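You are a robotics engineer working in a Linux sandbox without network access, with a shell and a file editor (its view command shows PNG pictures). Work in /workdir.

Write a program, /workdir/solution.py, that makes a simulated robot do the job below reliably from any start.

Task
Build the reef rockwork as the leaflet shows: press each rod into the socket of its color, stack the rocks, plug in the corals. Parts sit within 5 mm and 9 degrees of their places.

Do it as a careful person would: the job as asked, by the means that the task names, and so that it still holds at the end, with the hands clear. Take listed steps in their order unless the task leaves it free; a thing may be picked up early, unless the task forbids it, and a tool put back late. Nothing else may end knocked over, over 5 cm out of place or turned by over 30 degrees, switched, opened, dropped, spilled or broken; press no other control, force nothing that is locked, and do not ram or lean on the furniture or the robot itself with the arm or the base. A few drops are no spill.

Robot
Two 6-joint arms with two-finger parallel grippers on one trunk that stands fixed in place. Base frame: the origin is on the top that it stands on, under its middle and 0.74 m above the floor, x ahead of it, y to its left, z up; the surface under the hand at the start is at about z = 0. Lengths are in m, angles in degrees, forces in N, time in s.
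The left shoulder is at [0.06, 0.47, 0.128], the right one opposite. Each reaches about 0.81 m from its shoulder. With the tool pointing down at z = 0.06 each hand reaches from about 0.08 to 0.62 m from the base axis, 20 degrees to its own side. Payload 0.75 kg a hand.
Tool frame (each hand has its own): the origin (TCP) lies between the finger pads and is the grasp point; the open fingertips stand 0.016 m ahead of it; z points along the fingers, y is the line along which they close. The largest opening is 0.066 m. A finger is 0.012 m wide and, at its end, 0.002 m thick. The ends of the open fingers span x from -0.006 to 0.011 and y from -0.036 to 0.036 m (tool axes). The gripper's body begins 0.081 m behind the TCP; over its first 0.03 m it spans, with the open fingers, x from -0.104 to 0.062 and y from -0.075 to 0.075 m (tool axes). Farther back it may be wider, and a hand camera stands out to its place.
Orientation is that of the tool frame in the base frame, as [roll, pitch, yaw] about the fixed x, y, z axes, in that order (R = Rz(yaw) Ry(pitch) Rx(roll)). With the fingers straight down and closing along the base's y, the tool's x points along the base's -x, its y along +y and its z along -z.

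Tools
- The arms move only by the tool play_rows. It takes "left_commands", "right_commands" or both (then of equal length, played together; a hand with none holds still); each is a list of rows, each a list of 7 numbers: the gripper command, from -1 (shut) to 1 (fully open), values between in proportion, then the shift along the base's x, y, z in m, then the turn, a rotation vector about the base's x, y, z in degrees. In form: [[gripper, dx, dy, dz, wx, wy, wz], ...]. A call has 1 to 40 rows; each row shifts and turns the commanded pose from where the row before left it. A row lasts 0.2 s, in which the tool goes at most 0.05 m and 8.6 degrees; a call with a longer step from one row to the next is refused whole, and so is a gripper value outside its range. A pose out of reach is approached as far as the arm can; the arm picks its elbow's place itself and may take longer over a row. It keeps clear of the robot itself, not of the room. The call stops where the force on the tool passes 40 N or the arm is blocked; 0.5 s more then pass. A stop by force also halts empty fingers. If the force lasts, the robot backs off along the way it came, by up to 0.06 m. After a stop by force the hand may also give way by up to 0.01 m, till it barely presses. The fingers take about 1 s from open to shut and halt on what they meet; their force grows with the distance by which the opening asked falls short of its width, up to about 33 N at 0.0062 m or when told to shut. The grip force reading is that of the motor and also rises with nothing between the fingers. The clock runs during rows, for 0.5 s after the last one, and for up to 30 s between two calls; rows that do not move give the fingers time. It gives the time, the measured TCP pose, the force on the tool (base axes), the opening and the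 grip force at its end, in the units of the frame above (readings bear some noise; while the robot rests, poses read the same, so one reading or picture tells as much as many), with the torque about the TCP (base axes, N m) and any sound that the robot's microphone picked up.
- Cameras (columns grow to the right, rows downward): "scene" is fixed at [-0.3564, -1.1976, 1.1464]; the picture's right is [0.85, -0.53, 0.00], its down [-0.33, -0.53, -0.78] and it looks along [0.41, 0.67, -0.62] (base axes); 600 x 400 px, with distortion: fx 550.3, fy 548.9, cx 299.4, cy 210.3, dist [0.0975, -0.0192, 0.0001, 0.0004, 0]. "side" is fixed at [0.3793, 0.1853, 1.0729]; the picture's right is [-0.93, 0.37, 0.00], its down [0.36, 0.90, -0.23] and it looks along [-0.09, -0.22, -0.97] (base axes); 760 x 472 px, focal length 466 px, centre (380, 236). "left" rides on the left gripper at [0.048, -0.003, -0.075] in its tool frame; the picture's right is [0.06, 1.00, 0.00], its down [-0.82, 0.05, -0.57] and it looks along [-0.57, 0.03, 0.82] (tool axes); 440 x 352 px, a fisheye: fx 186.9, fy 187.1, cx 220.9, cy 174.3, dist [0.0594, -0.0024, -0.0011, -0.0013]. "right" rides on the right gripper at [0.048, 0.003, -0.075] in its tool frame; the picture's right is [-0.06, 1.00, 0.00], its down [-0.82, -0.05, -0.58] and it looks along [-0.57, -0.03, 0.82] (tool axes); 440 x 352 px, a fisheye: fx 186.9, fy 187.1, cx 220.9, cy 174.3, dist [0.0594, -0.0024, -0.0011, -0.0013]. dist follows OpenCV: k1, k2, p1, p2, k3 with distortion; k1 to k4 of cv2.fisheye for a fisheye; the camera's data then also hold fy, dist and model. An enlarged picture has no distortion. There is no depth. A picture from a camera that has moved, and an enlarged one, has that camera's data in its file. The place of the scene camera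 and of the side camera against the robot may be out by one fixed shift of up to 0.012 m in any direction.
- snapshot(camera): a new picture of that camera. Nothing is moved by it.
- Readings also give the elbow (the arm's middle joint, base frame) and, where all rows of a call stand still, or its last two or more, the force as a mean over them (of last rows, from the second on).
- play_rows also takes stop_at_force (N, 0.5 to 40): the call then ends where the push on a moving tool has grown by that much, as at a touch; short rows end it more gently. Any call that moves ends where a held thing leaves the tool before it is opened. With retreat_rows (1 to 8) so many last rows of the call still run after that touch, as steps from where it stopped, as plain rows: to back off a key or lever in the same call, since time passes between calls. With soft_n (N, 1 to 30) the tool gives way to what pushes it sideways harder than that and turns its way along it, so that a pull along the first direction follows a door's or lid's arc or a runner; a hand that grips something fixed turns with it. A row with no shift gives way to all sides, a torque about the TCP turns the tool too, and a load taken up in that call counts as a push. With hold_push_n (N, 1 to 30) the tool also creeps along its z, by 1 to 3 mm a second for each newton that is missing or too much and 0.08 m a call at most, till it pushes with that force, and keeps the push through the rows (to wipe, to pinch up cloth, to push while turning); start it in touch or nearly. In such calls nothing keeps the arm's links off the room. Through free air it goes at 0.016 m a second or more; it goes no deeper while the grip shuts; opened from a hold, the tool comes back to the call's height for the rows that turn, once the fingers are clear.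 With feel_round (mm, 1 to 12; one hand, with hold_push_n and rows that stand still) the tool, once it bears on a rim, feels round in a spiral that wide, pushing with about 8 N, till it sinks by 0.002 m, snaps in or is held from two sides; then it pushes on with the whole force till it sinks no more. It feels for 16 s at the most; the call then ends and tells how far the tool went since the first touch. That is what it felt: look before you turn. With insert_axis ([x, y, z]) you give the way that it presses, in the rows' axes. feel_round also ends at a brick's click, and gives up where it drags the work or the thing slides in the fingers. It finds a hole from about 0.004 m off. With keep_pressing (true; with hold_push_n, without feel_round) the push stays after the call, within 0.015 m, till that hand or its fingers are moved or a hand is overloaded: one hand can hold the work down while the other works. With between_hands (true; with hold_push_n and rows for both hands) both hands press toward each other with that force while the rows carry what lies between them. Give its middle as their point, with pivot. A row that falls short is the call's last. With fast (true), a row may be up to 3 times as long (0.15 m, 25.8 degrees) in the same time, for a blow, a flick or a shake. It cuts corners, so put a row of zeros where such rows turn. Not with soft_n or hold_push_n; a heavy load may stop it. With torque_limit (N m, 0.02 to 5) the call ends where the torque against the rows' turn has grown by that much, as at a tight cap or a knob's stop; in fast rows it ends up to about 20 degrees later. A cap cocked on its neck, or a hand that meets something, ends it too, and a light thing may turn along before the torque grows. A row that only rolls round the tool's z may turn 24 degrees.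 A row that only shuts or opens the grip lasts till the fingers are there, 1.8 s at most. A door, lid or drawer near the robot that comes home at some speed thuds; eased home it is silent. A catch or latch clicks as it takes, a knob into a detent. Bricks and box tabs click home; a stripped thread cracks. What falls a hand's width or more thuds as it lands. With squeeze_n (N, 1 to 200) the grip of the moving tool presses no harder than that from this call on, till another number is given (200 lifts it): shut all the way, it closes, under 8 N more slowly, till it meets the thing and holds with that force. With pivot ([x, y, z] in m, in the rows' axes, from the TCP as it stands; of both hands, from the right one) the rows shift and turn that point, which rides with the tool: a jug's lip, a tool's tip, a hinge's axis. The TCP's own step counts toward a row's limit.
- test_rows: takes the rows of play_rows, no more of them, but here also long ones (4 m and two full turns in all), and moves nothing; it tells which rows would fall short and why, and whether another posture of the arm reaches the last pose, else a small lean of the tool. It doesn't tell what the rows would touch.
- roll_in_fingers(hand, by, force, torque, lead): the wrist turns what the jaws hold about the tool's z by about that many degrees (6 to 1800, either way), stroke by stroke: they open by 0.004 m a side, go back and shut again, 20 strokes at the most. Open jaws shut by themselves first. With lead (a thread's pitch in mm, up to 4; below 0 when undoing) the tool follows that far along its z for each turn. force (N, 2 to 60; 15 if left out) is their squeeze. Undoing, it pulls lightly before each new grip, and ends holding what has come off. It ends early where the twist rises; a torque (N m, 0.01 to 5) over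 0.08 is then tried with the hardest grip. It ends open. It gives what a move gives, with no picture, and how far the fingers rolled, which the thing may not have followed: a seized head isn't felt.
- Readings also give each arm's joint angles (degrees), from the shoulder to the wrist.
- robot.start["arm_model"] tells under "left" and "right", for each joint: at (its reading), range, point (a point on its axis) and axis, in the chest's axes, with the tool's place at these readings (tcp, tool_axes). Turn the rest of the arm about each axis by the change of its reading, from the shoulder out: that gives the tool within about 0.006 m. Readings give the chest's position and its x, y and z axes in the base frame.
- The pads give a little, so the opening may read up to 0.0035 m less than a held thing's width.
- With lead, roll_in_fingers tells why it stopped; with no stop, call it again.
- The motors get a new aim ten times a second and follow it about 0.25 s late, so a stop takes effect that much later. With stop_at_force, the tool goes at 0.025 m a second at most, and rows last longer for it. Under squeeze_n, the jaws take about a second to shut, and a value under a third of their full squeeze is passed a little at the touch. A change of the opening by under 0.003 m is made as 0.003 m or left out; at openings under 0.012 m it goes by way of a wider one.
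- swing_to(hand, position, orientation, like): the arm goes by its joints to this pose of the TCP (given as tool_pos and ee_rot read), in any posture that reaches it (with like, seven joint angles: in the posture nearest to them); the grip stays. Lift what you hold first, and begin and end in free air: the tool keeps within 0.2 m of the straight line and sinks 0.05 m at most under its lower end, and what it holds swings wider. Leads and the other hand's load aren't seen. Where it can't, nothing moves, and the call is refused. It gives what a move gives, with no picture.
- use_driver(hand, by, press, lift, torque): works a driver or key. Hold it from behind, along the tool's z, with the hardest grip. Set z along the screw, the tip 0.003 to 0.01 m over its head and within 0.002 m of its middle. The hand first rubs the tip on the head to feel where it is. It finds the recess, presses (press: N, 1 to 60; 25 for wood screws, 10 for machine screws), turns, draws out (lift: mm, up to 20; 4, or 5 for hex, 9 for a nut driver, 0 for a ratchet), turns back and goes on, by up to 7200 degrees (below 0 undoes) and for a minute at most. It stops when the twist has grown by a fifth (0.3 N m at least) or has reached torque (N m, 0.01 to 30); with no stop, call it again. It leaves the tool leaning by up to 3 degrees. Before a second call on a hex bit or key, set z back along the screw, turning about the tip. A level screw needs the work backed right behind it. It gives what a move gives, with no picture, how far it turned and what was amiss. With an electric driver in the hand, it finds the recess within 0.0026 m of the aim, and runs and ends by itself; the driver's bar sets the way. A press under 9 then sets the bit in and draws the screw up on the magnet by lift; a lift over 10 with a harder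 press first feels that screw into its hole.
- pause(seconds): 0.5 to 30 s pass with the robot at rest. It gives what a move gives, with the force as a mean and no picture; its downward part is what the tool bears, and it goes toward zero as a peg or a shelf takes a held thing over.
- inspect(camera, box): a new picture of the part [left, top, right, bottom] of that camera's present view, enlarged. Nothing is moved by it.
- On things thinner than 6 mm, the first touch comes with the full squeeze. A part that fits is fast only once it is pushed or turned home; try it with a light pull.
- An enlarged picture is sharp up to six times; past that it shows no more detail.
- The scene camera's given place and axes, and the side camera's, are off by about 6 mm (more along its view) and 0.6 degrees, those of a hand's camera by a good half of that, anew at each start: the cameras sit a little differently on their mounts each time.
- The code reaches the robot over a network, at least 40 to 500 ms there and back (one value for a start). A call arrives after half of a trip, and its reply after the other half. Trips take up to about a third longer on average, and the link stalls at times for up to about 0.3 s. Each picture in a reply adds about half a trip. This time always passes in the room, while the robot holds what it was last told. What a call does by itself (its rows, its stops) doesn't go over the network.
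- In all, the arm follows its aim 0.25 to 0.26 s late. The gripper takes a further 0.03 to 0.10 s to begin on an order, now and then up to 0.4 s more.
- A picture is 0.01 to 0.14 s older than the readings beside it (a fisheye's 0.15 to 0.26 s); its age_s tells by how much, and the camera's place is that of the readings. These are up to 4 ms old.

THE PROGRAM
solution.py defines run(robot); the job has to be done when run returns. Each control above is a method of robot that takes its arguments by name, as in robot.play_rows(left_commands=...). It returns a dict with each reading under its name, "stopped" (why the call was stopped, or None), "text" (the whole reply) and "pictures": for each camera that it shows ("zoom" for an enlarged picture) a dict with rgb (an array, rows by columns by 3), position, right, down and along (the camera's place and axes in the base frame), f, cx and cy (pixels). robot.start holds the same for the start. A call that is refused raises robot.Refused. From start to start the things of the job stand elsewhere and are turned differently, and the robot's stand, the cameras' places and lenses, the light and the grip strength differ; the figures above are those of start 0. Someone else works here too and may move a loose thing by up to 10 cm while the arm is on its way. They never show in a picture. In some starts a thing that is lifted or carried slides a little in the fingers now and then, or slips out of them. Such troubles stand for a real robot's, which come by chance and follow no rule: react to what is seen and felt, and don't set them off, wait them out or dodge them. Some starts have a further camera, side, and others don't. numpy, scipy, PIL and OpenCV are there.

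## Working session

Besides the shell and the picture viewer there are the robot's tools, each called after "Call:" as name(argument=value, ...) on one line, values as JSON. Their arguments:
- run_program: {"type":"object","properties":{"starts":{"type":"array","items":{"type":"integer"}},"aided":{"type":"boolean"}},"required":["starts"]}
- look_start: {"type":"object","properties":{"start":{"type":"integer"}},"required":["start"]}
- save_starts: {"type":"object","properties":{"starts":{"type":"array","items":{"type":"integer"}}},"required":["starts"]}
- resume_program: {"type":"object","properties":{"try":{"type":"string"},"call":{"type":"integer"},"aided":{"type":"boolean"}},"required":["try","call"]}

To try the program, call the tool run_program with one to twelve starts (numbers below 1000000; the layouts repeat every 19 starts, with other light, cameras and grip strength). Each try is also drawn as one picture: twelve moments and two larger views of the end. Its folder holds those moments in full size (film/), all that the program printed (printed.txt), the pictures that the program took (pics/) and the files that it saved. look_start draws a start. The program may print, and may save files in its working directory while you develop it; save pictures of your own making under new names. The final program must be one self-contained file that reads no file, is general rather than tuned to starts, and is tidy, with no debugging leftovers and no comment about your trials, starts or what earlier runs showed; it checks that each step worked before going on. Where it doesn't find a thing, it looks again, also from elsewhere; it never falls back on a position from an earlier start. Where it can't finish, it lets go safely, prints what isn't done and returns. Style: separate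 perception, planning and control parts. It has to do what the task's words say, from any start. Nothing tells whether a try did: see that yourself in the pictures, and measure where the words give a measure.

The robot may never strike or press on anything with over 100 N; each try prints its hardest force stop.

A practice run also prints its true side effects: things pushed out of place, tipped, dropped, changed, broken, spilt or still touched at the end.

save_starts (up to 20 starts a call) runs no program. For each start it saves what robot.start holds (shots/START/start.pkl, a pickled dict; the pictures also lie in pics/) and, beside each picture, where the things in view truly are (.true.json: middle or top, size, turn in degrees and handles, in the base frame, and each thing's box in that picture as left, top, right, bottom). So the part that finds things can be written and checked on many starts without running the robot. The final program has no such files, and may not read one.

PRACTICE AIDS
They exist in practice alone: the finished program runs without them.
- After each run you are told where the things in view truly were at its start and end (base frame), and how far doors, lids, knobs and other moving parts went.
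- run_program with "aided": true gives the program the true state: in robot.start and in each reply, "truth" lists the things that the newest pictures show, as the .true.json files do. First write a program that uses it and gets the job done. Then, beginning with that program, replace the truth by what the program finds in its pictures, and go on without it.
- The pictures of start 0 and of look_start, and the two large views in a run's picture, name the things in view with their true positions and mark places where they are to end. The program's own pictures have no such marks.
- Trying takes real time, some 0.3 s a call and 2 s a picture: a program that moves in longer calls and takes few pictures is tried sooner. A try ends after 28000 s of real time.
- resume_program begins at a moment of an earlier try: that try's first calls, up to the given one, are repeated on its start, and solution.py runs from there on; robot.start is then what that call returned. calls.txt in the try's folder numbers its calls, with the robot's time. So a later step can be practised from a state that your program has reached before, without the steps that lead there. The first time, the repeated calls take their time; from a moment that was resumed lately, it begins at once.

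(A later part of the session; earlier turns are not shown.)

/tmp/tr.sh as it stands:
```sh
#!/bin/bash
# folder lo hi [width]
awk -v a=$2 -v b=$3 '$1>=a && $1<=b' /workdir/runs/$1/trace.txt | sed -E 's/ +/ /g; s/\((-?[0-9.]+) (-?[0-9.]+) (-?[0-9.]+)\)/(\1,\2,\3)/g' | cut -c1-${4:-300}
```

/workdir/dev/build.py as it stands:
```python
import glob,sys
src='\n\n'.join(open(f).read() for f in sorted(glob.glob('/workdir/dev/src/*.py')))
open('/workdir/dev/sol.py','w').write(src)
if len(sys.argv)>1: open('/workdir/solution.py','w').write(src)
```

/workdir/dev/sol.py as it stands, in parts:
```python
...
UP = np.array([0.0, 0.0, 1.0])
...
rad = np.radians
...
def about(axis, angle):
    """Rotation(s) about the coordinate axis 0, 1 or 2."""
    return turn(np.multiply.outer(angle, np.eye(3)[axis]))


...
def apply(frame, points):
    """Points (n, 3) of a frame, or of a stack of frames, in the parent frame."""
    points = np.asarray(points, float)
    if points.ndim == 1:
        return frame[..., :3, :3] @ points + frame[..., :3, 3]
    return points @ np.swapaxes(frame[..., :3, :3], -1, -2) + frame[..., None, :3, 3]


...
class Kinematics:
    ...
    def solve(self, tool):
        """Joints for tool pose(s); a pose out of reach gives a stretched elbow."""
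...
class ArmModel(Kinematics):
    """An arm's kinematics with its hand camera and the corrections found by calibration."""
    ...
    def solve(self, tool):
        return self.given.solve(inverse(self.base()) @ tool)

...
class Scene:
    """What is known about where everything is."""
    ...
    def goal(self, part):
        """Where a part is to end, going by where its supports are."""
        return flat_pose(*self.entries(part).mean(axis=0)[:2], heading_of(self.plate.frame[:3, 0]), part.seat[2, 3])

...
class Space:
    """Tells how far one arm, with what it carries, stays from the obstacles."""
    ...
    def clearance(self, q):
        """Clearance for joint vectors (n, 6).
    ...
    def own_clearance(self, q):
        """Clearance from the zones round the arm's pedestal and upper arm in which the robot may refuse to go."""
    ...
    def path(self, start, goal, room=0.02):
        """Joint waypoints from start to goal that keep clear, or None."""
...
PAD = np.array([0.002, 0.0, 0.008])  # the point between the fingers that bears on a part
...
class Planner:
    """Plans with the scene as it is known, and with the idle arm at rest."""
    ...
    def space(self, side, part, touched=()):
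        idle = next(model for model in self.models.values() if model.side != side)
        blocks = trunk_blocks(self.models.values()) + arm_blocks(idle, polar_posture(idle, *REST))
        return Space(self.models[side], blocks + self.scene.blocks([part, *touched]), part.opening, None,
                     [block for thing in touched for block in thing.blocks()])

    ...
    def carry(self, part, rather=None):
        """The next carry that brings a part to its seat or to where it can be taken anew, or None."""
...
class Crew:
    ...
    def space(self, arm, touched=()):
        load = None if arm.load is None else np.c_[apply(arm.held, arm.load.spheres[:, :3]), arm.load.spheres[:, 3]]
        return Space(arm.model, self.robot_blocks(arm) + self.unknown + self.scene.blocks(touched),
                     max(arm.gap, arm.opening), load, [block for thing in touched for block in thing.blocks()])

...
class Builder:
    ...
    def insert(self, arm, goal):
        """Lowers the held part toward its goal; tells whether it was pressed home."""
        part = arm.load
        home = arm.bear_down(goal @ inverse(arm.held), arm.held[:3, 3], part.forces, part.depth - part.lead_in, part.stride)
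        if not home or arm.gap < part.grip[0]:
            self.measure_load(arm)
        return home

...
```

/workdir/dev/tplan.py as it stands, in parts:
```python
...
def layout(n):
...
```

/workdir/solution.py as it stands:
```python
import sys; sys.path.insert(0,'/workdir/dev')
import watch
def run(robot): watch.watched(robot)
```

```bash
cd /workdir; python3 dev/build.py; grep -c "tight_grasps\|def descend\|def draw_out\|def has_risen" dev/sol.py
cat > /tmp/tp.py <<'E'
import sys; sys.path.insert(0,'/workdir/dev')
from tplan import *
def desc(P,p,c):
    if c is None: return 'NONE'
    g=c.grasp; pitch=-np.degrees(np.arctan2(np.hypot(g[0,2],g[1,2])*np.sign(g[2,0]),-g[2,2])); 
    sp=P.space(c.side,p,[p]); q=sp.model.solve(c.source@g)
    return '%s pad %s lean %.0f roll %.0f twist %.0f own %.0f clear %.0f %s'%(c.side,np.round(apply(g,PAD)*1e3),pitch,np.degrees(np.arcsin(g[2,1])),np.degrees(np.arcsin(g[0,1])),sp.own_clearance(q)[0]*1e3,sp.clearance(q)[0]*1e3,'' if c.final else 'STOP %s'%np.round(c.target[:2,3],2))
for n,name in ((2,'beige'),(3,'purple'),(14,'purple')):
  for bar in (-0.020,-0.0137,-0.007,0.0):
    s,sc=layout(n); models=[ArmModel(s,k) for k in ('left','right')]; N=[0]
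    def acc(side,q,o):
        N[0]+=1; return Space(models[side=='right'],[],o).own_clearance(q)[0]>bar
    P=Planner(sc,models,acc)
    for p in sc.parts:
        if p.name.startswith(name): break
        p.frame=sc.goal(p); p.placed=True
    t=time.time(); c=P.carry(p); print(n,name,bar,N[0],'%.0fs'%(time.time()-t),desc(P,p,c),flush=True)
E
python3 /tmp/tp.py
```

```text
5
2 beige -0.02 2 2s right pad [ 6.  2. 23.] lean -15 roll 0 twist -15 own -18 clear 7 
2 beige -0.0137 3 3s right pad [ 6.  1. 23.] lean 31 roll 6 twist 18 own -12 clear 14 
2 beige -0.007 5 6s right pad [12.  5. 22.] lean 33 roll 12 twist 22 own -4 clear 10 
2 beige 0.0 20 24s right pad [19.  7. 22.] lean 45 roll 5 twist 20 own 1 clear 13 STOP [ 0.36 -0.37]
3 purple -0.02 2 4s right pad [ 5.  3. 27.] lean -31 roll -6 twist -18 own -6 clear 19 STOP [ 0.21 -0.07]
3 purple -0.0137 2 4s right pad [ 5.  3. 27.] lean -31 roll -6 twist -18 own -6 clear 19 STOP [ 0.21 -0.07]
3 purple -0.007 2 4s right pad [ 5.  3. 27.] lean -31 roll -6 twist -18 own -6 clear 19 STOP [ 0.21 -0.07]
3 purple 0.0 4 10s right pad [17.  9. 25.] lean -33 roll -12 twist -22 own 3 clear 14 STOP [ 0.18 -0.07]
14 purple -0.02 1 0s right pad [ 0.  0. 25.] lean -0 roll 0 twist -0 own -16 clear 20 
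14 purple -0.0137 3 4s right pad [ 0.  0. 25.] lean -0 roll -8 twist -0 own -9 clear 17 
14 purple -0.007 4 6s right pad [ 0.  0. 25.] lean -14 roll -8 twist 2 own -7 clear 16 
14 purple 0.0 6 9s right pad [-5. -5. 27.] lean -17 roll -7 twist 17 own 5 clear 18 
```

Call:
run_program(starts=[1028,1029,1021,1007], aided=true)

```text
start 1028: the program ran to its end; ended at 1160 s after 662 calls; force stops 0; side effects: none; picture: runs/028_start1028/film.png
truly, at the start (base frame, m): rock base plate middle [0.21, -0.106, 0.009], turned -94.0 degrees; white rock middle [0.012, -0.143, 0.021], turned -85.0 degrees; beige rock middle [0.085, -0.332, 0.021], turned 15.0 degrees; purple rock middle [0.374, -0.478, 0.025], turned -82.0 degrees; pink rock middle [0.438, 0.255, 0.016], turned -69.0 degrees; grey rock middle [0.318, 0.11, 0.018], turned -129.0 degrees; long arch rock middle [0.233, 0.162, 0.015], turned -90.0 degrees; teal staghorn coral middle [0.208, -0.572, 0.028], turned -154.0 degrees; orange polyp coral middle [0.198, -0.32, 0.014], turned 49.0 degrees; green brain coral middle [0.373, -0.069, 0.022], turned -9.0 degrees; orange rod middle [0.106, 0.204, 0.06], turned -114.0 degrees; yellow rod middle [0.083, 0.154, 0.044], turned -114.0 degrees; green rod middle [0.128, 0.255, 0.051], turned -114.0 degrees; leaflet middle [0.514, -0.17, 0.133], turned -88.0 degrees; frag holder middle [0.263, -0.39, 0.014], turned -69.0 degrees; rod holder middle [0.106, 0.204, 0.014], turned -114.0 degrees
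truly, at the end (base frame, m): rock base plate middle [0.21, -0.106, 0.009], turned -94.0 degrees; white rock middle [0.216, -0.011, 0.039], turned -93.0 degrees; beige rock middle [0.207, -0.122, 0.039], turned -93.0 degrees; purple rock middle [0.203, -0.21, 0.043], turned -95.0 degrees; pink rock middle [0.218, -0.013, 0.106], turned -95.0 degrees; grey rock middle [0.204, -0.209, 0.086], turned -96.0 degrees; long arch rock middle [0.214, -0.066, 0.075], turned -95.0 degrees; teal staghorn coral middle [0.218, -0.012, 0.135], turned 26.0 degrees; orange polyp coral middle [0.209, -0.121, 0.094], turned -70.0 degrees; green brain coral middle [0.203, -0.209, 0.111], turned 22.0 degrees; orange rod middle [0.218, -0.011, 0.056], turned -120.0 degrees; yellow rod middle [0.209, -0.121, 0.04], turned -91.0 degrees; green rod middle [0.202, -0.211, 0.047], turned -3.0 degrees; frag holder middle [0.263, -0.39, 0.014], turned -69.0 degrees
257 beige rock: it slipped out of the fingers
662 The rockwork is built.
calls 662 real 1416 cpu 175

start 1029: the program ran to its end; ended at 1119 s after 671 calls; force stops 0; side effects: none; picture: runs/028_start1029/film.png
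truly, at the start (base frame, m): rock base plate middle [0.266, 0.046, 0.009], turned -11.0 degrees; white rock middle [0.317, -0.203, 0.021], turned 168.0 degrees; beige rock middle [0.228, -0.32, 0.021], turned 162.0 degrees; purple rock middle [0.21, -0.501, 0.025], turned -96.0 degrees; pink rock middle [0.29, -0.094, 0.016], turned -88.0 degrees; grey rock middle [0.413, 0.232, 0.018], turned -30.0 degrees; long arch rock middle [0.298, 0.269, 0.015], turned 95.0 degrees; teal staghorn coral middle [0.409, -0.231, 0.028], turned 33.0 degrees; orange polyp coral middle [0.109, -0.286, 0.019], turned 85.0 degrees; green brain coral middle [0.416, -0.387, 0.022], turned -71.0 degrees; orange rod middle [0.166, 0.254, 0.06], turned -58.0 degrees; yellow rod middle [0.195, 0.207, 0.044], turned -58.0 degrees; green rod middle [0.138, 0.301, 0.051], turned -58.0 degrees; rod holder middle [0.166, 0.254, 0.014], turned -58.0 degrees; frag holder middle [0.33, -0.34, 0.014], turned -90.0 degrees; leaflet middle [0.598, -0.069, 0.133], turned -90.0 degrees
truly, at the end (base frame, m): rock base plate middle [0.265, 0.045, 0.009], turned -11.0 degrees; white rock middle [0.172, 0.061, 0.039], turned -11.0 degrees; beige rock middle [0.28, 0.042, 0.039], turned -10.0 degrees; purple rock middle [0.368, 0.026, 0.043], turned -11.0 degrees; pink rock middle [0.172, 0.063, 0.106], turned -10.0 degrees; grey rock middle [0.367, 0.027, 0.086], turned -11.0 degrees; long arch rock middle [0.226, 0.054, 0.075], turned 169.0 degrees; teal staghorn coral middle [0.171, 0.062, 0.135], turned 52.0 degrees; orange polyp coral middle [0.28, 0.043, 0.094], turned 68.0 degrees; green brain coral middle [0.367, 0.026, 0.111], turned -51.0 degrees; orange rod middle [0.172, 0.063, 0.056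], turned -60.0 degrees; yellow rod middle [0.28, 0.042, 0.04], turned -48.0 degrees; green rod middle [0.368, 0.025, 0.047], turned -44.0 degrees; frag holder middle [0.33, -0.34, 0.014], turned -90.0 degrees; rod holder middle [0.166, 0.254, 0.014], turned -57.0 degrees
671 The rockwork is built.
calls 671 real 1413 cpu 171

start 1021: the program ran to its end; ended at 1143 s after 613 calls; force stops 0; side effects: none; picture: runs/028_start1021/film.png
truly, at the start (base frame, m): rock base plate middle [0.245, -0.07, 0.009], turned -91.0 degrees; white rock middle [0.05, -0.131, 0.021], turned -84.0 degrees; beige rock middle [0.316, -0.511, 0.021], turned -5.0 degrees; purple rock middle [0.213, -0.538, 0.025], turned 77.0 degrees; pink rock middle [0.435, 0.288, 0.016], turned 23.0 degrees; grey rock middle [0.414, -0.017, 0.018], turned 107.0 degrees; long arch rock middle [0.303, 0.298, 0.015], turned -108.0 degrees; teal staghorn coral middle [0.164, -0.349, 0.028], turned 57.0 degrees; orange polyp coral middle [0.361, -0.212, 0.019], turned -139.0 degrees; green brain coral middle [0.374, -0.44, 0.022], turned 90.0 degrees; orange rod middle [0.153, 0.195, 0.06], turned -60.0 degrees; yellow rod middle [0.181, 0.148, 0.044], turned -60.0 degrees; green rod middle [0.126, 0.243, 0.051], turned -60.0 degrees; rod holder middle [0.153, 0.195, 0.014], turned -60.0 degrees; frag holder middle [0.314, -0.36, 0.014], turned -80.0 degrees; leaflet middle [0.602, -0.158, 0.133], turned -98.0 degrees
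truly, at the end (base frame, m): rock base plate middle [0.245, -0.07, 0.009], turned -90.0 degrees; white rock middle [0.244, 0.025, 0.039], turned -91.0 degrees; beige rock middle [0.244, -0.086, 0.039], turned -92.0 degrees; purple rock middle [0.245, -0.174, 0.043], turned -89.0 degrees; pink rock middle [0.247, 0.024, 0.106], turned -91.0 degrees; grey rock middle [0.246, -0.174, 0.086], turned -91.0 degrees; long arch rock middle [0.245, -0.03, 0.075], turned -92.0 degrees; teal staghorn coral middle [0.247, 0.025, 0.135], turned -138.0 degrees; orange polyp coral middle [0.244, -0.085, 0.095], turned -95.0 degrees; green brain coral middle [0.245, -0.174, 0.111], turned -174.0 degrees; orange rod middle [0.246, 0.025, 0.056], turned -48.0 degrees; yellow rod middle [0.245, -0.085, 0.04], turned -61.0 degrees; green rod middle [0.244, -0.175, 0.047], turned 179.0 degrees; frag holder middle [0.314, -0.36, 0.014], turned -80.0 degrees
253 beige rock: the fingers missed it
613 The rockwork is built.
calls 613 real 1377 cpu 159

start 1007: the program ran to its end; ended at 920 s after 501 calls; force stops 0; side effects: none; picture: runs/028_start1007/film.png
truly, at the start (base frame, m): rock base plate middle [0.242, -0.013, 0.009], turned 70.0 degrees; white rock middle [0.56, -0.303, 0.021], turned 79.0 degrees; beige rock middle [0.15, -0.32, 0.021], turned -23.0 degrees; purple rock middle [0.444, -0.369, 0.025], turned -147.0 degrees; pink rock middle [0.074, 0.281, 0.016], turned 34.0 degrees; grey rock middle [0.416, 0.276, 0.018], turned 1.0 degrees; long arch rock middle [0.427, 0.104, 0.015], turned -96.0 degrees; teal staghorn coral middle [0.428, -0.235, 0.028], turned 28.0 degrees; orange polyp coral middle [0.407, -0.14, 0.019], turned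 -71.0 degrees; green brain coral middle [0.241, -0.299, 0.013], turned -75.0 degrees; orange rod middle [0.267, 0.337, 0.06], turned -95.0 degrees; yellow rod middle [0.262, 0.282, 0.044], turned -95.0 degrees; green rod middle [0.272, 0.391, 0.051], turned -95.0 degrees; frag holder middle [0.311, -0.286, 0.014], turned -93.0 degrees; leaflet middle [0.582, 0.063, 0.133], turned -88.0 degrees; rod holder middle [0.267, 0.337, 0.014], turned -95.0 degrees
truly, at the end (base frame, m): rock base plate middle [0.242, -0.013, 0.009], turned 70.0 degrees; white rock middle [0.21, -0.102, 0.039], turned 70.0 degrees; beige rock middle [0.248, 0.001, 0.039], turned 73.0 degrees; purple rock middle [0.277, 0.086, 0.043], turned 71.0 degrees; pink rock middle [0.176, 0.229, 0.016], turned 129.0 degrees; grey rock middle [0.416, 0.276, 0.018], turned 1.0 degrees; long arch rock middle [0.229, -0.05, 0.075], turned -110.0 degrees; teal staghorn coral middle [0.428, -0.235, 0.028], turned 28.0 degrees; orange polyp coral middle [0.407, -0.14, 0.019], turned -71.0 degrees; green brain coral middle [0.241, -0.299, 0.013], turned -75.0 degrees; orange rod middle [0.21, -0.103, 0.056], turned -127.0 degrees; yellow rod middle [0.247, 0.001, 0.04], turned -111.0 degrees; green rod middle [0.277, 0.085, 0.047], turned -140.0 degrees; rod holder middle [0.267, 0.339, 0.014], turned -95.0 degrees; frag holder middle [0.311, -0.286, 0.014], turned -93.0 degrees
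195 white rock: it has moved
202 white rock: no arm can take it
389 pink rock: the left arm was stopped: stopped in row 7 (left hand): the held thing left the tool; the commanded pose is now the measured one
424 pink rock: no arm can take it
431 pink rock: no arm can take it
438 pink rock: no arm can take it
445 pink rock: no arm can take it
452 pink rock: no arm can take it
459 pink rock: no arm can take it
466 pink rock: no arm can take it
473 pink rock: no arm can take it
480 pink rock: no arm can take it
487 pink rock: no arm can take it
494 pink rock: no arm can take it
497 Stopped: the pink rock could not be put in
501 Not done: pink rock, grey rock, teal staghorn coral, orange polyp coral, green brain coral.
calls 501 real 1045 cpu 186
```

```bash
cd /workdir; /tmp/tr.sh 028_start1007 185 215 260; echo ...; /tmp/tr.sh 028_start1007 370 440 240; tail -14 runs/028_start1007/trace.txt
```

```text
 188 355 built green rod a0.99 s0.83 n176 d [ 0.2 0.1 -0.1] err [ 4. -0.1 -0.1] tilt 0/0 [61, 62]
 188 355 check True 0.0 0.0 0.0 TRUE [-0.9 0.6 0. ] t0
 188 355 == white rock real 424
 188 355 carry right pitch 20 roll 0 0s
 193 367 track white rock a0.93 s1.00 n276 d [-0.4 -0.8 -0.5] err [ 2.1 -2. -0.5] tilt 1/0 yaw 0 [63, 64]
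 193 367 track purple rock a0.98 s0.16 n45 d [-0.1 -0.8 0.9] err [ 3.3 -1.9 0.9] tilt 0/0 yaw 2 [63, 64]
 193 367 carry right pitch 20 roll 0 0s
 194 369 ** moved white rock [0.56, -0.303, 0.021] 79.0 0 -> [0.583, -0.348, 0.021] 77.0 0
 195 369 ** moved white rock [0.583, -0.348, 0.021] 77.0 0 -> [0.605, -0.388, 0.021] 74.0 0
 195 369 close a0.00 s1.00 n138 d [0. 0. 0.] err [-42.9 83. -0.5] tilt 1/0 yaw 5 65
 195 369 PRINT white rock: it has moved
 198 375 == white rock real 440
 198 375 carry right pitch 30 roll 0 0s
 202 381 track white rock a0.00 s1.00 n276 d [0. 0. 0.] err [-42.9 82.8 0. ] tilt 0/0 yaw 5 [66, 67]
 202 381 locate white rock a0.57 s0.52 n115 err [ 3.4 0.7 -0.8] tilt 84/0 yaw -167 1s [66, 67]
 202 381 carry None 1s
 202 381 PRINT white rock: no arm can take it
 205 389 == white rock real 453
 205 389 carry None 1s
 209 395 track white rock a0.39 s0.95 n208 d [3.6 0.7 2.4] err [ 5.4 -2.9 5.5] tilt 73/0 yaw -176 [68, 69]
 209 395 locate white rock a0.97 s0.94 n260 err [ 2.7 -1.7 -0.6] tilt 1/0 yaw 0 1s [68, 69]
 209 395 carry right pitch 20 roll 0 0s
 211 400 close a0.93 s1.00 n138 d [-0.1 -0.1 0. ] err [ 2.7 -1.7 -0.6] tilt 1/0 yaw 0 70
 213 403 settle [-0.5 -0.6 -0.6]
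...
 373 658 built long arch rock a0.80 s0.92 n305 d [ 0.4 1. -0.4] err [ 3.2 -0.6 -0. ] tilt 1/0 yaw 0 [106, 107]
 373 658 check True 1.1 -0.0 0.7 TRUE [ 0.8 -0.4 0. ] t0 y-180
 373 658 == pink rock real 771
 374 658 accepts True
 374 658 carry left pitch 20 roll 0 0s
 378 666 track pink rock a0.96 s1.00 n276 d [-0.6 0.2 0.4] err [ 2.9 -2. 0.4] tilt 0/0 yaw -0 [108, 109]
 379 666 accepts True
 379 666 carry left pitch 20 roll 0 0s
 381 668 close a0.96 s1.00 n138 d [ 0.2 -0.1 -0.5] err [ 3.2 -2. -0. ] tilt 1/0 yaw -0 110
 383 672 settle [-0. 0. 0.7]
 388 678 held a0.93 s0.70 n96 gap 46.7 d [-0.3 -0.3 -0.1] [ 0. 0. -0.5] err [ 3.8 -1.6 0.7] tilt 1/0 yaw -1 111
 389 682 !! stopped in row 7 (left hand): the held thing left the tool; the commanded pose is now the measured one ['stopped in row 7 (left hand): the held thing left the tool; the commanded pose is now the measured one']
 389 682 PRINT pink rock: the left arm was stopped: stopped in row 7 (left hand): the held thing left the tool; the commanded pose is now the measured one
 393 689 == pink rock real 798
 418 726 locate pink rock a0.88 s0.92 n507 err [ 3.5 -1.5 -0.3] tilt 0/180 yaw 176 5s 
 418 726 built pink rock a0.06 s0.31 n484 d [ 4.1 -5.1 -7.4] err [ 41.5 -337.7 82.6] tilt 1/180 yaw -59 [112, 113, 114, 115, 116, 117, 118, 119, 120, 121, 122, 123]
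 418 726 carry left pitch -12 roll -8 0s
 424 745 track pink rock a0.67 s1.00 n276 d [-0.3 -0.5 -1.1] err [ 3.2 -2.1 -1.1] tilt 0/180 yaw 179 [124, 125]
 424 745 track plate a0.75 s0.74 n659 d [-0.1 -0.2 0. ] err [ 3.3 -1.2 -0. ] tilt 0/0 yaw 0 [124, 125]
 424 745 track holder a0.76 s0.34 n79 d [0.2 2.3 1.2] [124, 125]
 424 745 carry None 2s
 424 745 PRINT pink rock: no arm can take it
 427 754 == pink rock real 864
 427 754 carry None 2s
 431 761 track pink rock a0.93 s1.00 n276 d [-0.5 0.6 0.3] err [ 3.4 -1.5 -0.1] tilt 178/180 yaw 0 [126, 127]
 431 761 track plate a0.65 s0.51 n447 d [-0.3 -0.2 0. ] err [ 3.1 -1.2 -0. ] tilt 0/0 yaw 0 [126, 127]
 431 761 track holder a1.00 s0.14 n32 d [-0.8 1.8 -0.3] [126, 127]
 431 761 carry None 1s
 431 761 PRINT pink rock: no arm can take it
 434 770 == pink rock real 881
 434 770 carry None 1s
 438 776 track pink rock a0.88 s1.00 n276 d [ 0.3 -0.3 -0.7] err [ 3.4 -1.8 -0.8] tilt 177/180 yaw -0 [128, 129]
 438 776 track plate a0.63 s0.72 n626 d [ 0. -0.6 0. ] err [ 3.4 -1.6 -0. ] tilt 0/0 yaw 0 [128, 129]
 438 776 locate plate None 1s [128, 129]
 438 776 track holder a0.66 s0.29 n67 d [ 0. 1.9 -0.4] [128, 129]
 438 776 carry None 1s
 438 776 PRINT pink rock: no arm can take it
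 497  911 PRINT Stopped: the pink rock could not be put in
 501  920 PRINT Not done: pink rock, grey rock, teal staghorn coral, orange polyp coral, green brain coral.
 501  920 END orange rod [-0.5 -0.7  0. ] t0
 501  920 END yellow rod [-0.1  0.1  0. ] t0
 501  920 END green rod [-0.9  0.6  0. ] t0
 501  920 END white rock [ 0.4 -0.4  0. ] t0 y0
 501  920 END beige rock [ 0.2 -0.8  0. ] t0 y2
 501  920 END purple rock [0. 1. 0.] t0 y0
 501  920 END long arch rock [ 0.8 -0.4  0. ] t0 y-180
 501  920 END pink rock [299.8 144.8 -90. ] t180 y58
 501  920 END grey rock [226.1 -64.7 -68. ] t0 y-69
 501  920 END teal staghorn coral [ -50.  -250.7 -106.5] t0
 501  920 END orange polyp coral [ -77.9 -198.5  -75. ] t0
 501  920 END green brain coral [-374.1  -96.9  -97.5] t102
```

View /workdir/runs/028_start1007/film.png

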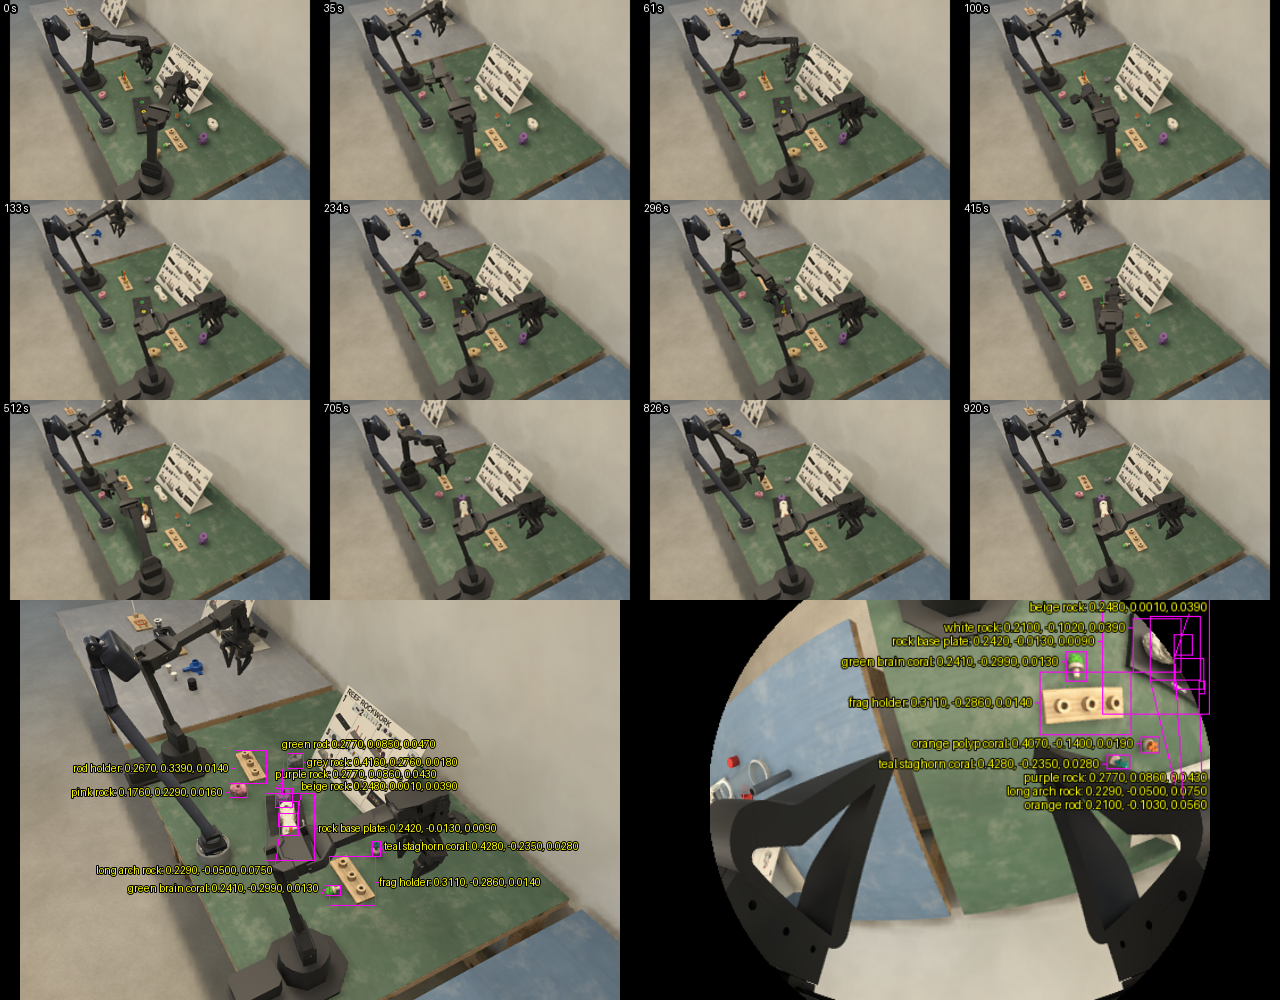

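```bash
cd /workdir; cat > /tmp/t.py <<'E'
import sys; sys.path.insert(0,'/workdir/dev')
from sol import *
np.set_printoptions(suppress=True,linewidth=220,precision=1)
A=np.arange(0,181,10)
print(' '*14,A)
for p in Scene().parts:
    if isinstance(p,Rock):
        c=p.surface-UP*p.height/2
        for ax in (1,0):
            for s in (1,-1):
                h=np.array([-(c@about(ax,s*rad(a)).T)[:,2].min() for a in A])*1e3
                print(p.name[:6],'xy'[ax],'%+d'%s,h,'peak',A[np.argmax(h)])
E
python3 /tmp/t.py; sed -n 1,40p dev/src/10_kit.py | cut -c1-150; cat dev/src/22_block.py | head -5; grep -n "finger_spheres\|PALM_SPHERES" -A6 dev/src/25_camera.py | head -50
```

```text
               [  0  10  20  30  40  50  60  70  80  90 100 110 120 130 140 150 160 170 180]
white  y +1 [21.  26.5 31.3 35.  37.7 39.3 40.2 42.3 43.8 45.3 46.6 47.1 46.2 45.  42.6 38.8 33.8 27.8 21. ] peak 110
white  y -1 [21.  26.6 31.3 35.2 37.9 39.8 41.7 43.  43.9 43.9 44.  44.6 43.9 43.  40.9 37.5 32.9 27.4 21. ] peak 110
white  x +1 [21.  24.5 27.2 29.1 30.1 30.2 29.4 28.5 27.8 29.2 30.9 32.1 32.4 32.9 32.4 30.9 28.4 25.1 21. ] peak 130
white  x -1 [21.  23.8 26.  27.3 27.8 27.5 26.7 26.3 27.1 28.3 29.9 31.1 31.4 31.5 31.2 29.9 27.8 24.8 21. ] peak 130
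beige  y +1 [21.  25.5 29.2 32.  33.8 34.9 36.1 36.2 37.2 39.1 41.1 41.8 41.2 40.3 38.6 35.7 31.7 26.8 21. ] peak 110
beige  y -1 [21.  25.5 29.2 32.  33.9 35.4 36.7 36.8 36.4 37.1 39.  39.8 39.7 39.3 37.7 35.  31.3 26.5 21. ] peak 110
beige  x +1 [21.  24.3 26.9 28.6 29.5 29.5 28.7 28.1 27.4 28.7 30.3 31.5 31.7 32.2 31.8 30.4 28.1 24.9 21. ] peak 130
beige  x -1 [21.  23.8 25.9 27.2 27.7 27.3 26.2 25.5 25.7 26.9 28.5 29.8 30.2 30.7 30.5 29.4 27.4 24.6 21. ] peak 130
purple y +1 [25.  29.5 33.1 35.7 37.2 37.7 38.4 38.2 37.8 37.  36.9 38.3 38.5 38.5 38.  36.3 33.5 29.7 25. ] peak 120
purple y -1 [25.  29.2 32.4 34.7 36.  36.1 36.3 37.5 37.9 38.5 38.8 38.5 38.7 38.4 37.9 36.3 33.5 29.7 25. ] peak 100
purple x +1 [25.  28.5 31.1 32.7 33.4 33.  31.7 29.9 28.2 25.8 28.1 30.1 32.4 33.6 33.9 33.1 31.3 28.6 25. ] peak 140
purple x -1 [25.  27.9 29.9 31.1 31.3 30.6 30.5 29.6 28.3 27.4 27.6 29.4 30.9 32.3 32.8 32.3 30.7 28.3 25. ] peak 140
long a y +1 [15.  27.6 39.4 50.  59.  67.4 75.  80.4 83.5 84.  82.3 79.9 76.4 70.6 62.6 52.8 41.3 28.6 15. ] peak 90
long a y -1 [15.  27.8 39.8 50.6 59.9 67.3 75.  80.5 83.5 84.  81.9 79.9 76.4 70.6 62.7 52.8 41.3 28.6 15. ] peak 90
long a x +1 [15.  17.  18.6 19.5 20.  21.9 23.7 24.8 25.2 25.3 26.5 27.1 26.9 26.5 25.7 24.  21.6 18.6 15. ] peak 110
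long a x -1 [15.  17.6 19.7 21.1 22.  22.4 23.9 25.  25.4 25.3 26.4 27.  26.9 26.3 25.5 23.9 21.5 18.5 15. ] peak 110
pink r y +1 [16.  19.6 22.6 24.9 26.7 28.7 29.9 30.6 32.6 33.9 35.  35.4 34.7 32.9 31.1 28.5 25.1 20.8 16. ] peak 110
pink r y -1 [16.  20.1 23.6 26.3 28.3 29.6 30.9 32.5 33.2 33.  33.  32.2 31.8 30.5 29.2 27.  24.  20.3 16. ] peak 80
pink r x +1 [16.  18.7 20.9 22.5 23.3 23.5 23.9 23.6 23.8 23.3 23.4 24.7 25.7 25.9 25.4 24.1 22.  19.3 16. ] peak 130
pink r x -1 [16.  18.6 20.7 22.1 22.9 23.4 23.9 24.8 25.1 24.8 25.  25.3 25.7 25.9 25.4 24.1 22.  19.3 16. ] peak 130
grey r y +1 [18.  21.5 24.3 26.4 27.7 28.1 28.4 28.3 27.4 29.5 31.2 32.  32.3 32.1 31.1 29.  26.1 22.4 18. ] peak 120
grey r y -1 [18.  21.4 24.1 26.  27.2 28.8 29.7 30.4 30.9 30.4 31.6 32.4 32.2 32.  30.9 28.9 26.  22.4 18. ] peak 110
grey r x +1 [18.  20.8 22.9 24.4 25.1 25.1 25.1 24.7 23.9 24.  25.8 27.  28.2 28.6 28.  26.7 24.5 21.6 18. ] peak 130
grey r x -1 [18.  20.8 23.  24.5 25.3 25.7 26.2 25.9 26.  25.5 24.6 25.1 25.8 26.4 26.2 25.3 23.5 21.1 18. ] peak 130
# =============================================================================
# The kit and the gripper (lengths in m)
# =============================================================================

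FULL_GAP = 0.066
PLATE_SIZE = (0.31, 0.12, 0.018)
HOLDER_SIZE = (0.17, 0.06, 0.01)
COLLAR_X, COLLAR_TOP = (-0.055, 0.0, 0.055), 0.028
LEAFLET_SIZE = (0.42, 0.193, 0.265)
SOCKET_X = {"orange": -0.095, "yellow": 0.015, "green": 0.105}
SOCKETS = np.array([(x, 0.0, PLATE_SIZE[2]) for x in SOCKET_X.values()])
SOCKET_DEPTH = 0.012
RING_RADIUS = 0.0131
ROD_RADIUS = 0.005
HOLE_RADIUS = 0.0063
ROCK_BEVEL = 0.0015  # a rock's edges show this much lower than its faces
DISC_RADIUS, DISC_BOTTOM, DISC_TOP = 0.0131, 0.015, 0.0235

# Colours as log(red / green), log(blue / green) and log brightness over that of the table.
TONES = {
    "table": (-0.196, -0.124, 0.0), "wood": (0.11, -0.21, 0.4), "plug": (0.04, -0.03, 0.3),
    "plate": (-0.02, 0.02, -0.2), "white": (0.0, -0.04, 0.6), "beige": (0.12, -0.29, 0.25),
    "purple": (0.27, 0.46, -0.1), "pink": (0.34, 0.13, 0.25), "grey": (-0.04, 0.05, -0.05),
    "orange": (0.68, -0.72, -0.05), "yellow": (0.12, -1.0, 0.0), "green": (-0.66, -0.75, -0.2),
    "teal": (-0.95, -0.03, -0.35)}

# Each rock's outline at six levels: 32 radii round it, in 1/200 of its half size (hexadecimal).
ROCK_LEVELS = (0.0, 0.14, 0.36, 0.62, 0.85, 1.0)
ROCK_OUTLINES = {
    "white rock":
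        "97918d88827b77787d7f8083888f9695989995938e8f97979692959d9d9a9797"
        "a8a7a6a4a4a49c989997979ba1a7adb2b1ada6a6a7abb0acaba2abb4adaba5a5"
        "b9c5c5cfcbc5b2b3b2b1b9bbc6c6cbc8bebeb6b3b9bdbbb8b6b2b5c0c5c9bdb3"
        "cbcfcbc2bdb4b3c2c3bdc2c4cacdcbc9c1beb9bbc1cecfc0c4cdc7c3d1d2c9ca"
        "c9c4c0c4b8abacb5bfbdb2b4bcbcbebabcc0bfb6bdc4c5c1c3cac6b6b5b8c8c9"
        "b9b7b6b4a99aa3a5a1a4a4a6a8a6a3a7adacaba9a9adadadaeb2b6aca2a7afb4",
    "beige rock":
        "919090908584827f817c797f898d909391909394979a9a98928d8e8c888a8c90"
        "aeb1bac1b2a29a9a9a9496a4a9b0b6b4b1aeaeb2b5b5b0afaea3a6b4b3aeacad"
        "b9c3c9cbc8b3a7b3afacb2b6bbc5c5c1bab6b5bbbfbfb9b8b8bbbdc5c7ccc6ba"
@dataclass
class Block:
    """A box of the given half sizes, grown by a radius."""
    frame: np.ndarray
    half: tuple
101:def finger_spheres(gap):
102-    """Spheres (x, y, z, radius) in the tool frame that fill both wedge-shaped fingers."""
103-    spheres = []
104-    for z in (0.0135, 0.007, -0.001, -0.011, -0.023, -0.038, -0.056):
105-        back = (0.016 - z) / 0.085
106-        radius = np.clip(0.001 + 0.015 * back, 0.002, 0.011)
107-        for x in np.linspace(-0.003 - 0.033 * back + radius, 0.008 + 0.018 * back - radius, 3):
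--
137:PALM_SPHERES = np.vstack([
138-    box_spheres((-0.034, -0.076, -0.112), (0.026, 0.076, -0.069)),    # the fingers' rail
139-    box_spheres((0.036, -0.010, -0.099), (0.062, 0.010, -0.077)),     # the fisheye camera
140-    box_spheres((-0.125, -0.028, -0.140), (-0.068, 0.028, -0.085)),   # the camera housing opposite
141-    [(0.0, 0.0, z, 0.042) for z in (-0.13, -0.16, -0.2)]])            # the wrist
```

```bash
cd /workdir; cat dev/src/45_search.py | sed -n 60,123p; /tmp/tr.sh 028_start1028 243 290 220; echo; /tmp/tr.sh 028_start1021 240 270 220
```

```text
    def _scores(self, posture):
        total, weights = 0.0, 0.0
        for cloud, colour in self.thing.patches():
            cloud = apply(posture, cloud)
            low, span = cloud[:, 2].min(), np.ptp(cloud[:, 2])
            shares = (0.5,) if span < 0.012 else (0.25, 0.9) if span < 0.06 else (0.35, 0.65, 0.95)
            weight = (1.0 if colour == self.thing.colour else 0.35) / len(shares)
            for height in low + span * np.array(shares):
                layer = self._layer(colour, round(height, 3))
                total += weight * cv2.filter2D(layer, -1, contrast_kernel(section(cloud, height), self.cell),
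                                               borderType=cv2.BORDER_REPLICATE)
                weights += weight
        return total / weights

    def proposals(self, postures, places, turns):
        """Scores and frames: the best few places, each with its best few distinct postures."""
        scores = np.array([self._scores(posture) for posture in postures])
        rim = int(self.thing.size[:2].min() / 2 / self.cell) + 1
        scores[:, :rim] = scores[:, -rim:] = scores[:, :, :rim] = scores[:, :, -rim:] = -1.0
        found, least = [], max(0.7 * scores.max(), 0.12)
        for _ in range(places):
            peak = self.grid[np.unravel_index(np.argmax(scores.max(axis=0)), scores.shape[1:])]
            near, here = norm(self.grid - peak) < 0.03, []
            local = scores[:, near]
            for index in np.argsort(-local.max(axis=1)):
                frame = shifted(postures[index], self.grid[near][np.argmax(local[index])])
                if local[index].max() > least and len(here) < turns and all(
                        norm(difference(frame, other)[3:]) > rad(25) for _, other in here):
                    here.append((local[index].max(), frame))
            found += here
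            scores[:, near] = -1.0
        return found


def fit_thing(thing, views, scene, guess):
    """Fits a thing that rests near the guessed pose, in the few views that show it best."""
    points = apply(guess, thing.cloud)
    middle = points.mean(axis=0)
    worth = [(view.shows(view.project(points[None])).mean() + 0.01) * unit(view.eye - middle)[2] / view.grain(middle) for view in views]
    views = [views[index] for index in np.argsort(worth)[::-1][:4]]
    lean = 0.15 if tilt_of(guess) > rad(10) else 0.04 if isinstance(thing, Rod) else 0.012
    spreads = (0.01, 0.01, 0.0, 0.0, 0.0, 0.1) if thing is scene.plate else (0.01, 0.01, 0.003, lean, lean, 0.3)
    spreads = (0.01, 0.01, 0.001, 0.0, 0.0, 0.3) if isinstance(thing, Holder) else spreads
    return fit_pose(thing.contours, views, guess, spreads, pivot=middle, blocks=scene.hiding(thing))


def right_way_round(thing, views, scene, fit):
    """The best of a fit and the fits of the thing turned round or over."""
    if fit.agreement > 0.9 or fit.agreement < 0.25:
        return fit
    fits = [fit] + [fit_thing(thing, views, scene, frame) for frame in thing.lookalikes(fit.frame)]
    return max(fits, key=lambda each: each.agreement + 0.04 * (each is fit) + 0.04 * each.frame[2, 2])


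def locate(thing, views, scene, area=TABLE_AREA, places=3, turns=2):
    """The best fit of the thing within an area, or None if nothing there looks like it."""
    best, result = 0.0, None
    for score, frame in Search(thing, views, scene, area).proposals(thing.postures(), places, turns):
        fit = fit_thing(thing, views, scene, frame)
        merit = fit.agreement * (score + 0.5) * np.clip(fit.seen / 0.15 - 1, 0.0, 1.0)
        if merit > best:
            best, result = merit, fit
    return result and right_way_round(thing, views, scene, result)
 245 472 track beige rock a0.96 s0.99 n273 d [0.1 1. 0.3] err [3.1 0.2 0.3] tilt 0/0 yaw 1 [75, 76]
 245 472 track plate a0.81 s0.07 n75 d [ 1.3 13.1 0. ] err [ 2.7 13.8 0. ] tilt 0/0 yaw 1 [75, 76]
 245 472 track orange polyp coral a0.94 s0.34 n70 d [-0.7 1.2 -1.7] err [ 4.4 1.2 -1.3] tilt 101/99 [75, 76]
 246 472 accepts True
 246 472 carry right pitch 15 roll 7 2s
 248 477 close a0.97 s1.00 n138 d [0.9 0.7 0.6] err [4. 0.8 0.9] tilt 0/0 yaw 1 77
 252 484 settle [-0.2 0.9 0.6]
 256 491 !! stopped in row 5 (right hand): the held thing left the tool; the commanded pose is now the measured one ['stopped in row 5 (right hand): the held thing left the tool; the commanded pose is now the measured on
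 257 491 PRINT beige rock: it slipped out of the fingers
 261 499 == beige rock real 577
 287 542 locate beige rock a0.98 s0.94 n495 err [ 4.2 -1.6 -1. ] tilt 0/0 yaw 2 3s 
 287 542 built beige rock a0.15 s0.29 n454 d [ -9.1 -21.7 -10.4] err [118.1 190.3 7.6] tilt 2/0 yaw -136 [79, 80, 81, 82, 83, 84, 85, 86, 87, 88, 89, 90]
 288 542 accepts False
 289 542 accepts True
 289 542 carry right pitch -15 roll -14 1s

 241 470 built white rock a0.84 s0.92 n255 d [-1.2 1.5 -0.9] err [ 2.6 -0.2 -0.7] tilt 1/0 yaw -0 [72, 73]
 241 470 check True 2.0 -0.7 1.0 TRUE [ 0. -2.7 0. ] t0 y0
 241 470 == beige rock real 547
 241 470 carry right pitch -0 roll 0 0s
 246 482 track beige rock a0.96 s1.00 n276 d [0.1 0.2 0.3] err [0.6 0.2 0.3] tilt 1/0 yaw 0 [74, 75]
 246 482 track holder a0.62 s0.49 n112 d [-0.1 -0.1 1. ] [74, 75]
 246 482 track purple rock a0.97 s0.54 n149 d [-0.5 -0.1 -0.7] err [ 1.6 -0.3 -0.7] tilt 0/0 yaw -1 [74, 75]
 246 482 track green brain coral a0.91 s0.66 n114 d [-0.2 -0.4 1.4] err [ 1. -1.7 0.9] tilt 0/0 [74, 75]
 246 482 carry right pitch -0 roll 0 0s
 248 485 close a0.95 s1.00 n138 d [0.2 0.1 0.2] err [0.7 0.3 0.5] tilt 1/0 yaw 0 76
 251 491 ** moved beige rock [0.316, -0.511, 0.021] -5.0 0 -> [0.352, -0.555, 0.021] 2.0 0
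 251 491 settle [0.3 0.9 0. ]
 252 493 ** moved beige rock [0.352, -0.555, 0.021] 2.0 0 -> [0.365, -0.571, 0.021] 3.0 0
 253 496 PRINT beige rock: the fingers missed it
 257 503 == beige rock real 576
 257 503 carry right pitch -12 roll 0 0s
 262 512 track beige rock a0.03 s0.97 n268 d [ 5.2 -8.9 -0. ] err [-42.9 51.5 -0. ] tilt 0/0 yaw -20 [77, 78]
 262 512 locate beige rock a0.97 s0.46 n128 err [ 0.7 -0.5 0.5] tilt 0/0 yaw -1 2s [77, 78]
 262 512 track green brain coral a0.98 s0.60 n127 d [0.1 0.3 6.3] err [ 1.1 -1.4 5.8] tilt 0/0 [77, 78]
 262 512 carry right pitch -12 roll 0 0s
 264 518 close a0.97 s1.00 n138 d [ 0. 0.6 -0.1] err [0.6 0.1 0.4] tilt 0/0 yaw -0 79
 266 522 settle [-0.9 0.4 0.2]
 270 528 held a0.95 s0.75 n104 gap 52.5 d [ 0.2 -0.1 -0.1] [-0.2 -0.4 -0.1] err [ 0.7 -0.1 0.2] tilt 0/0 yaw -1 80
```

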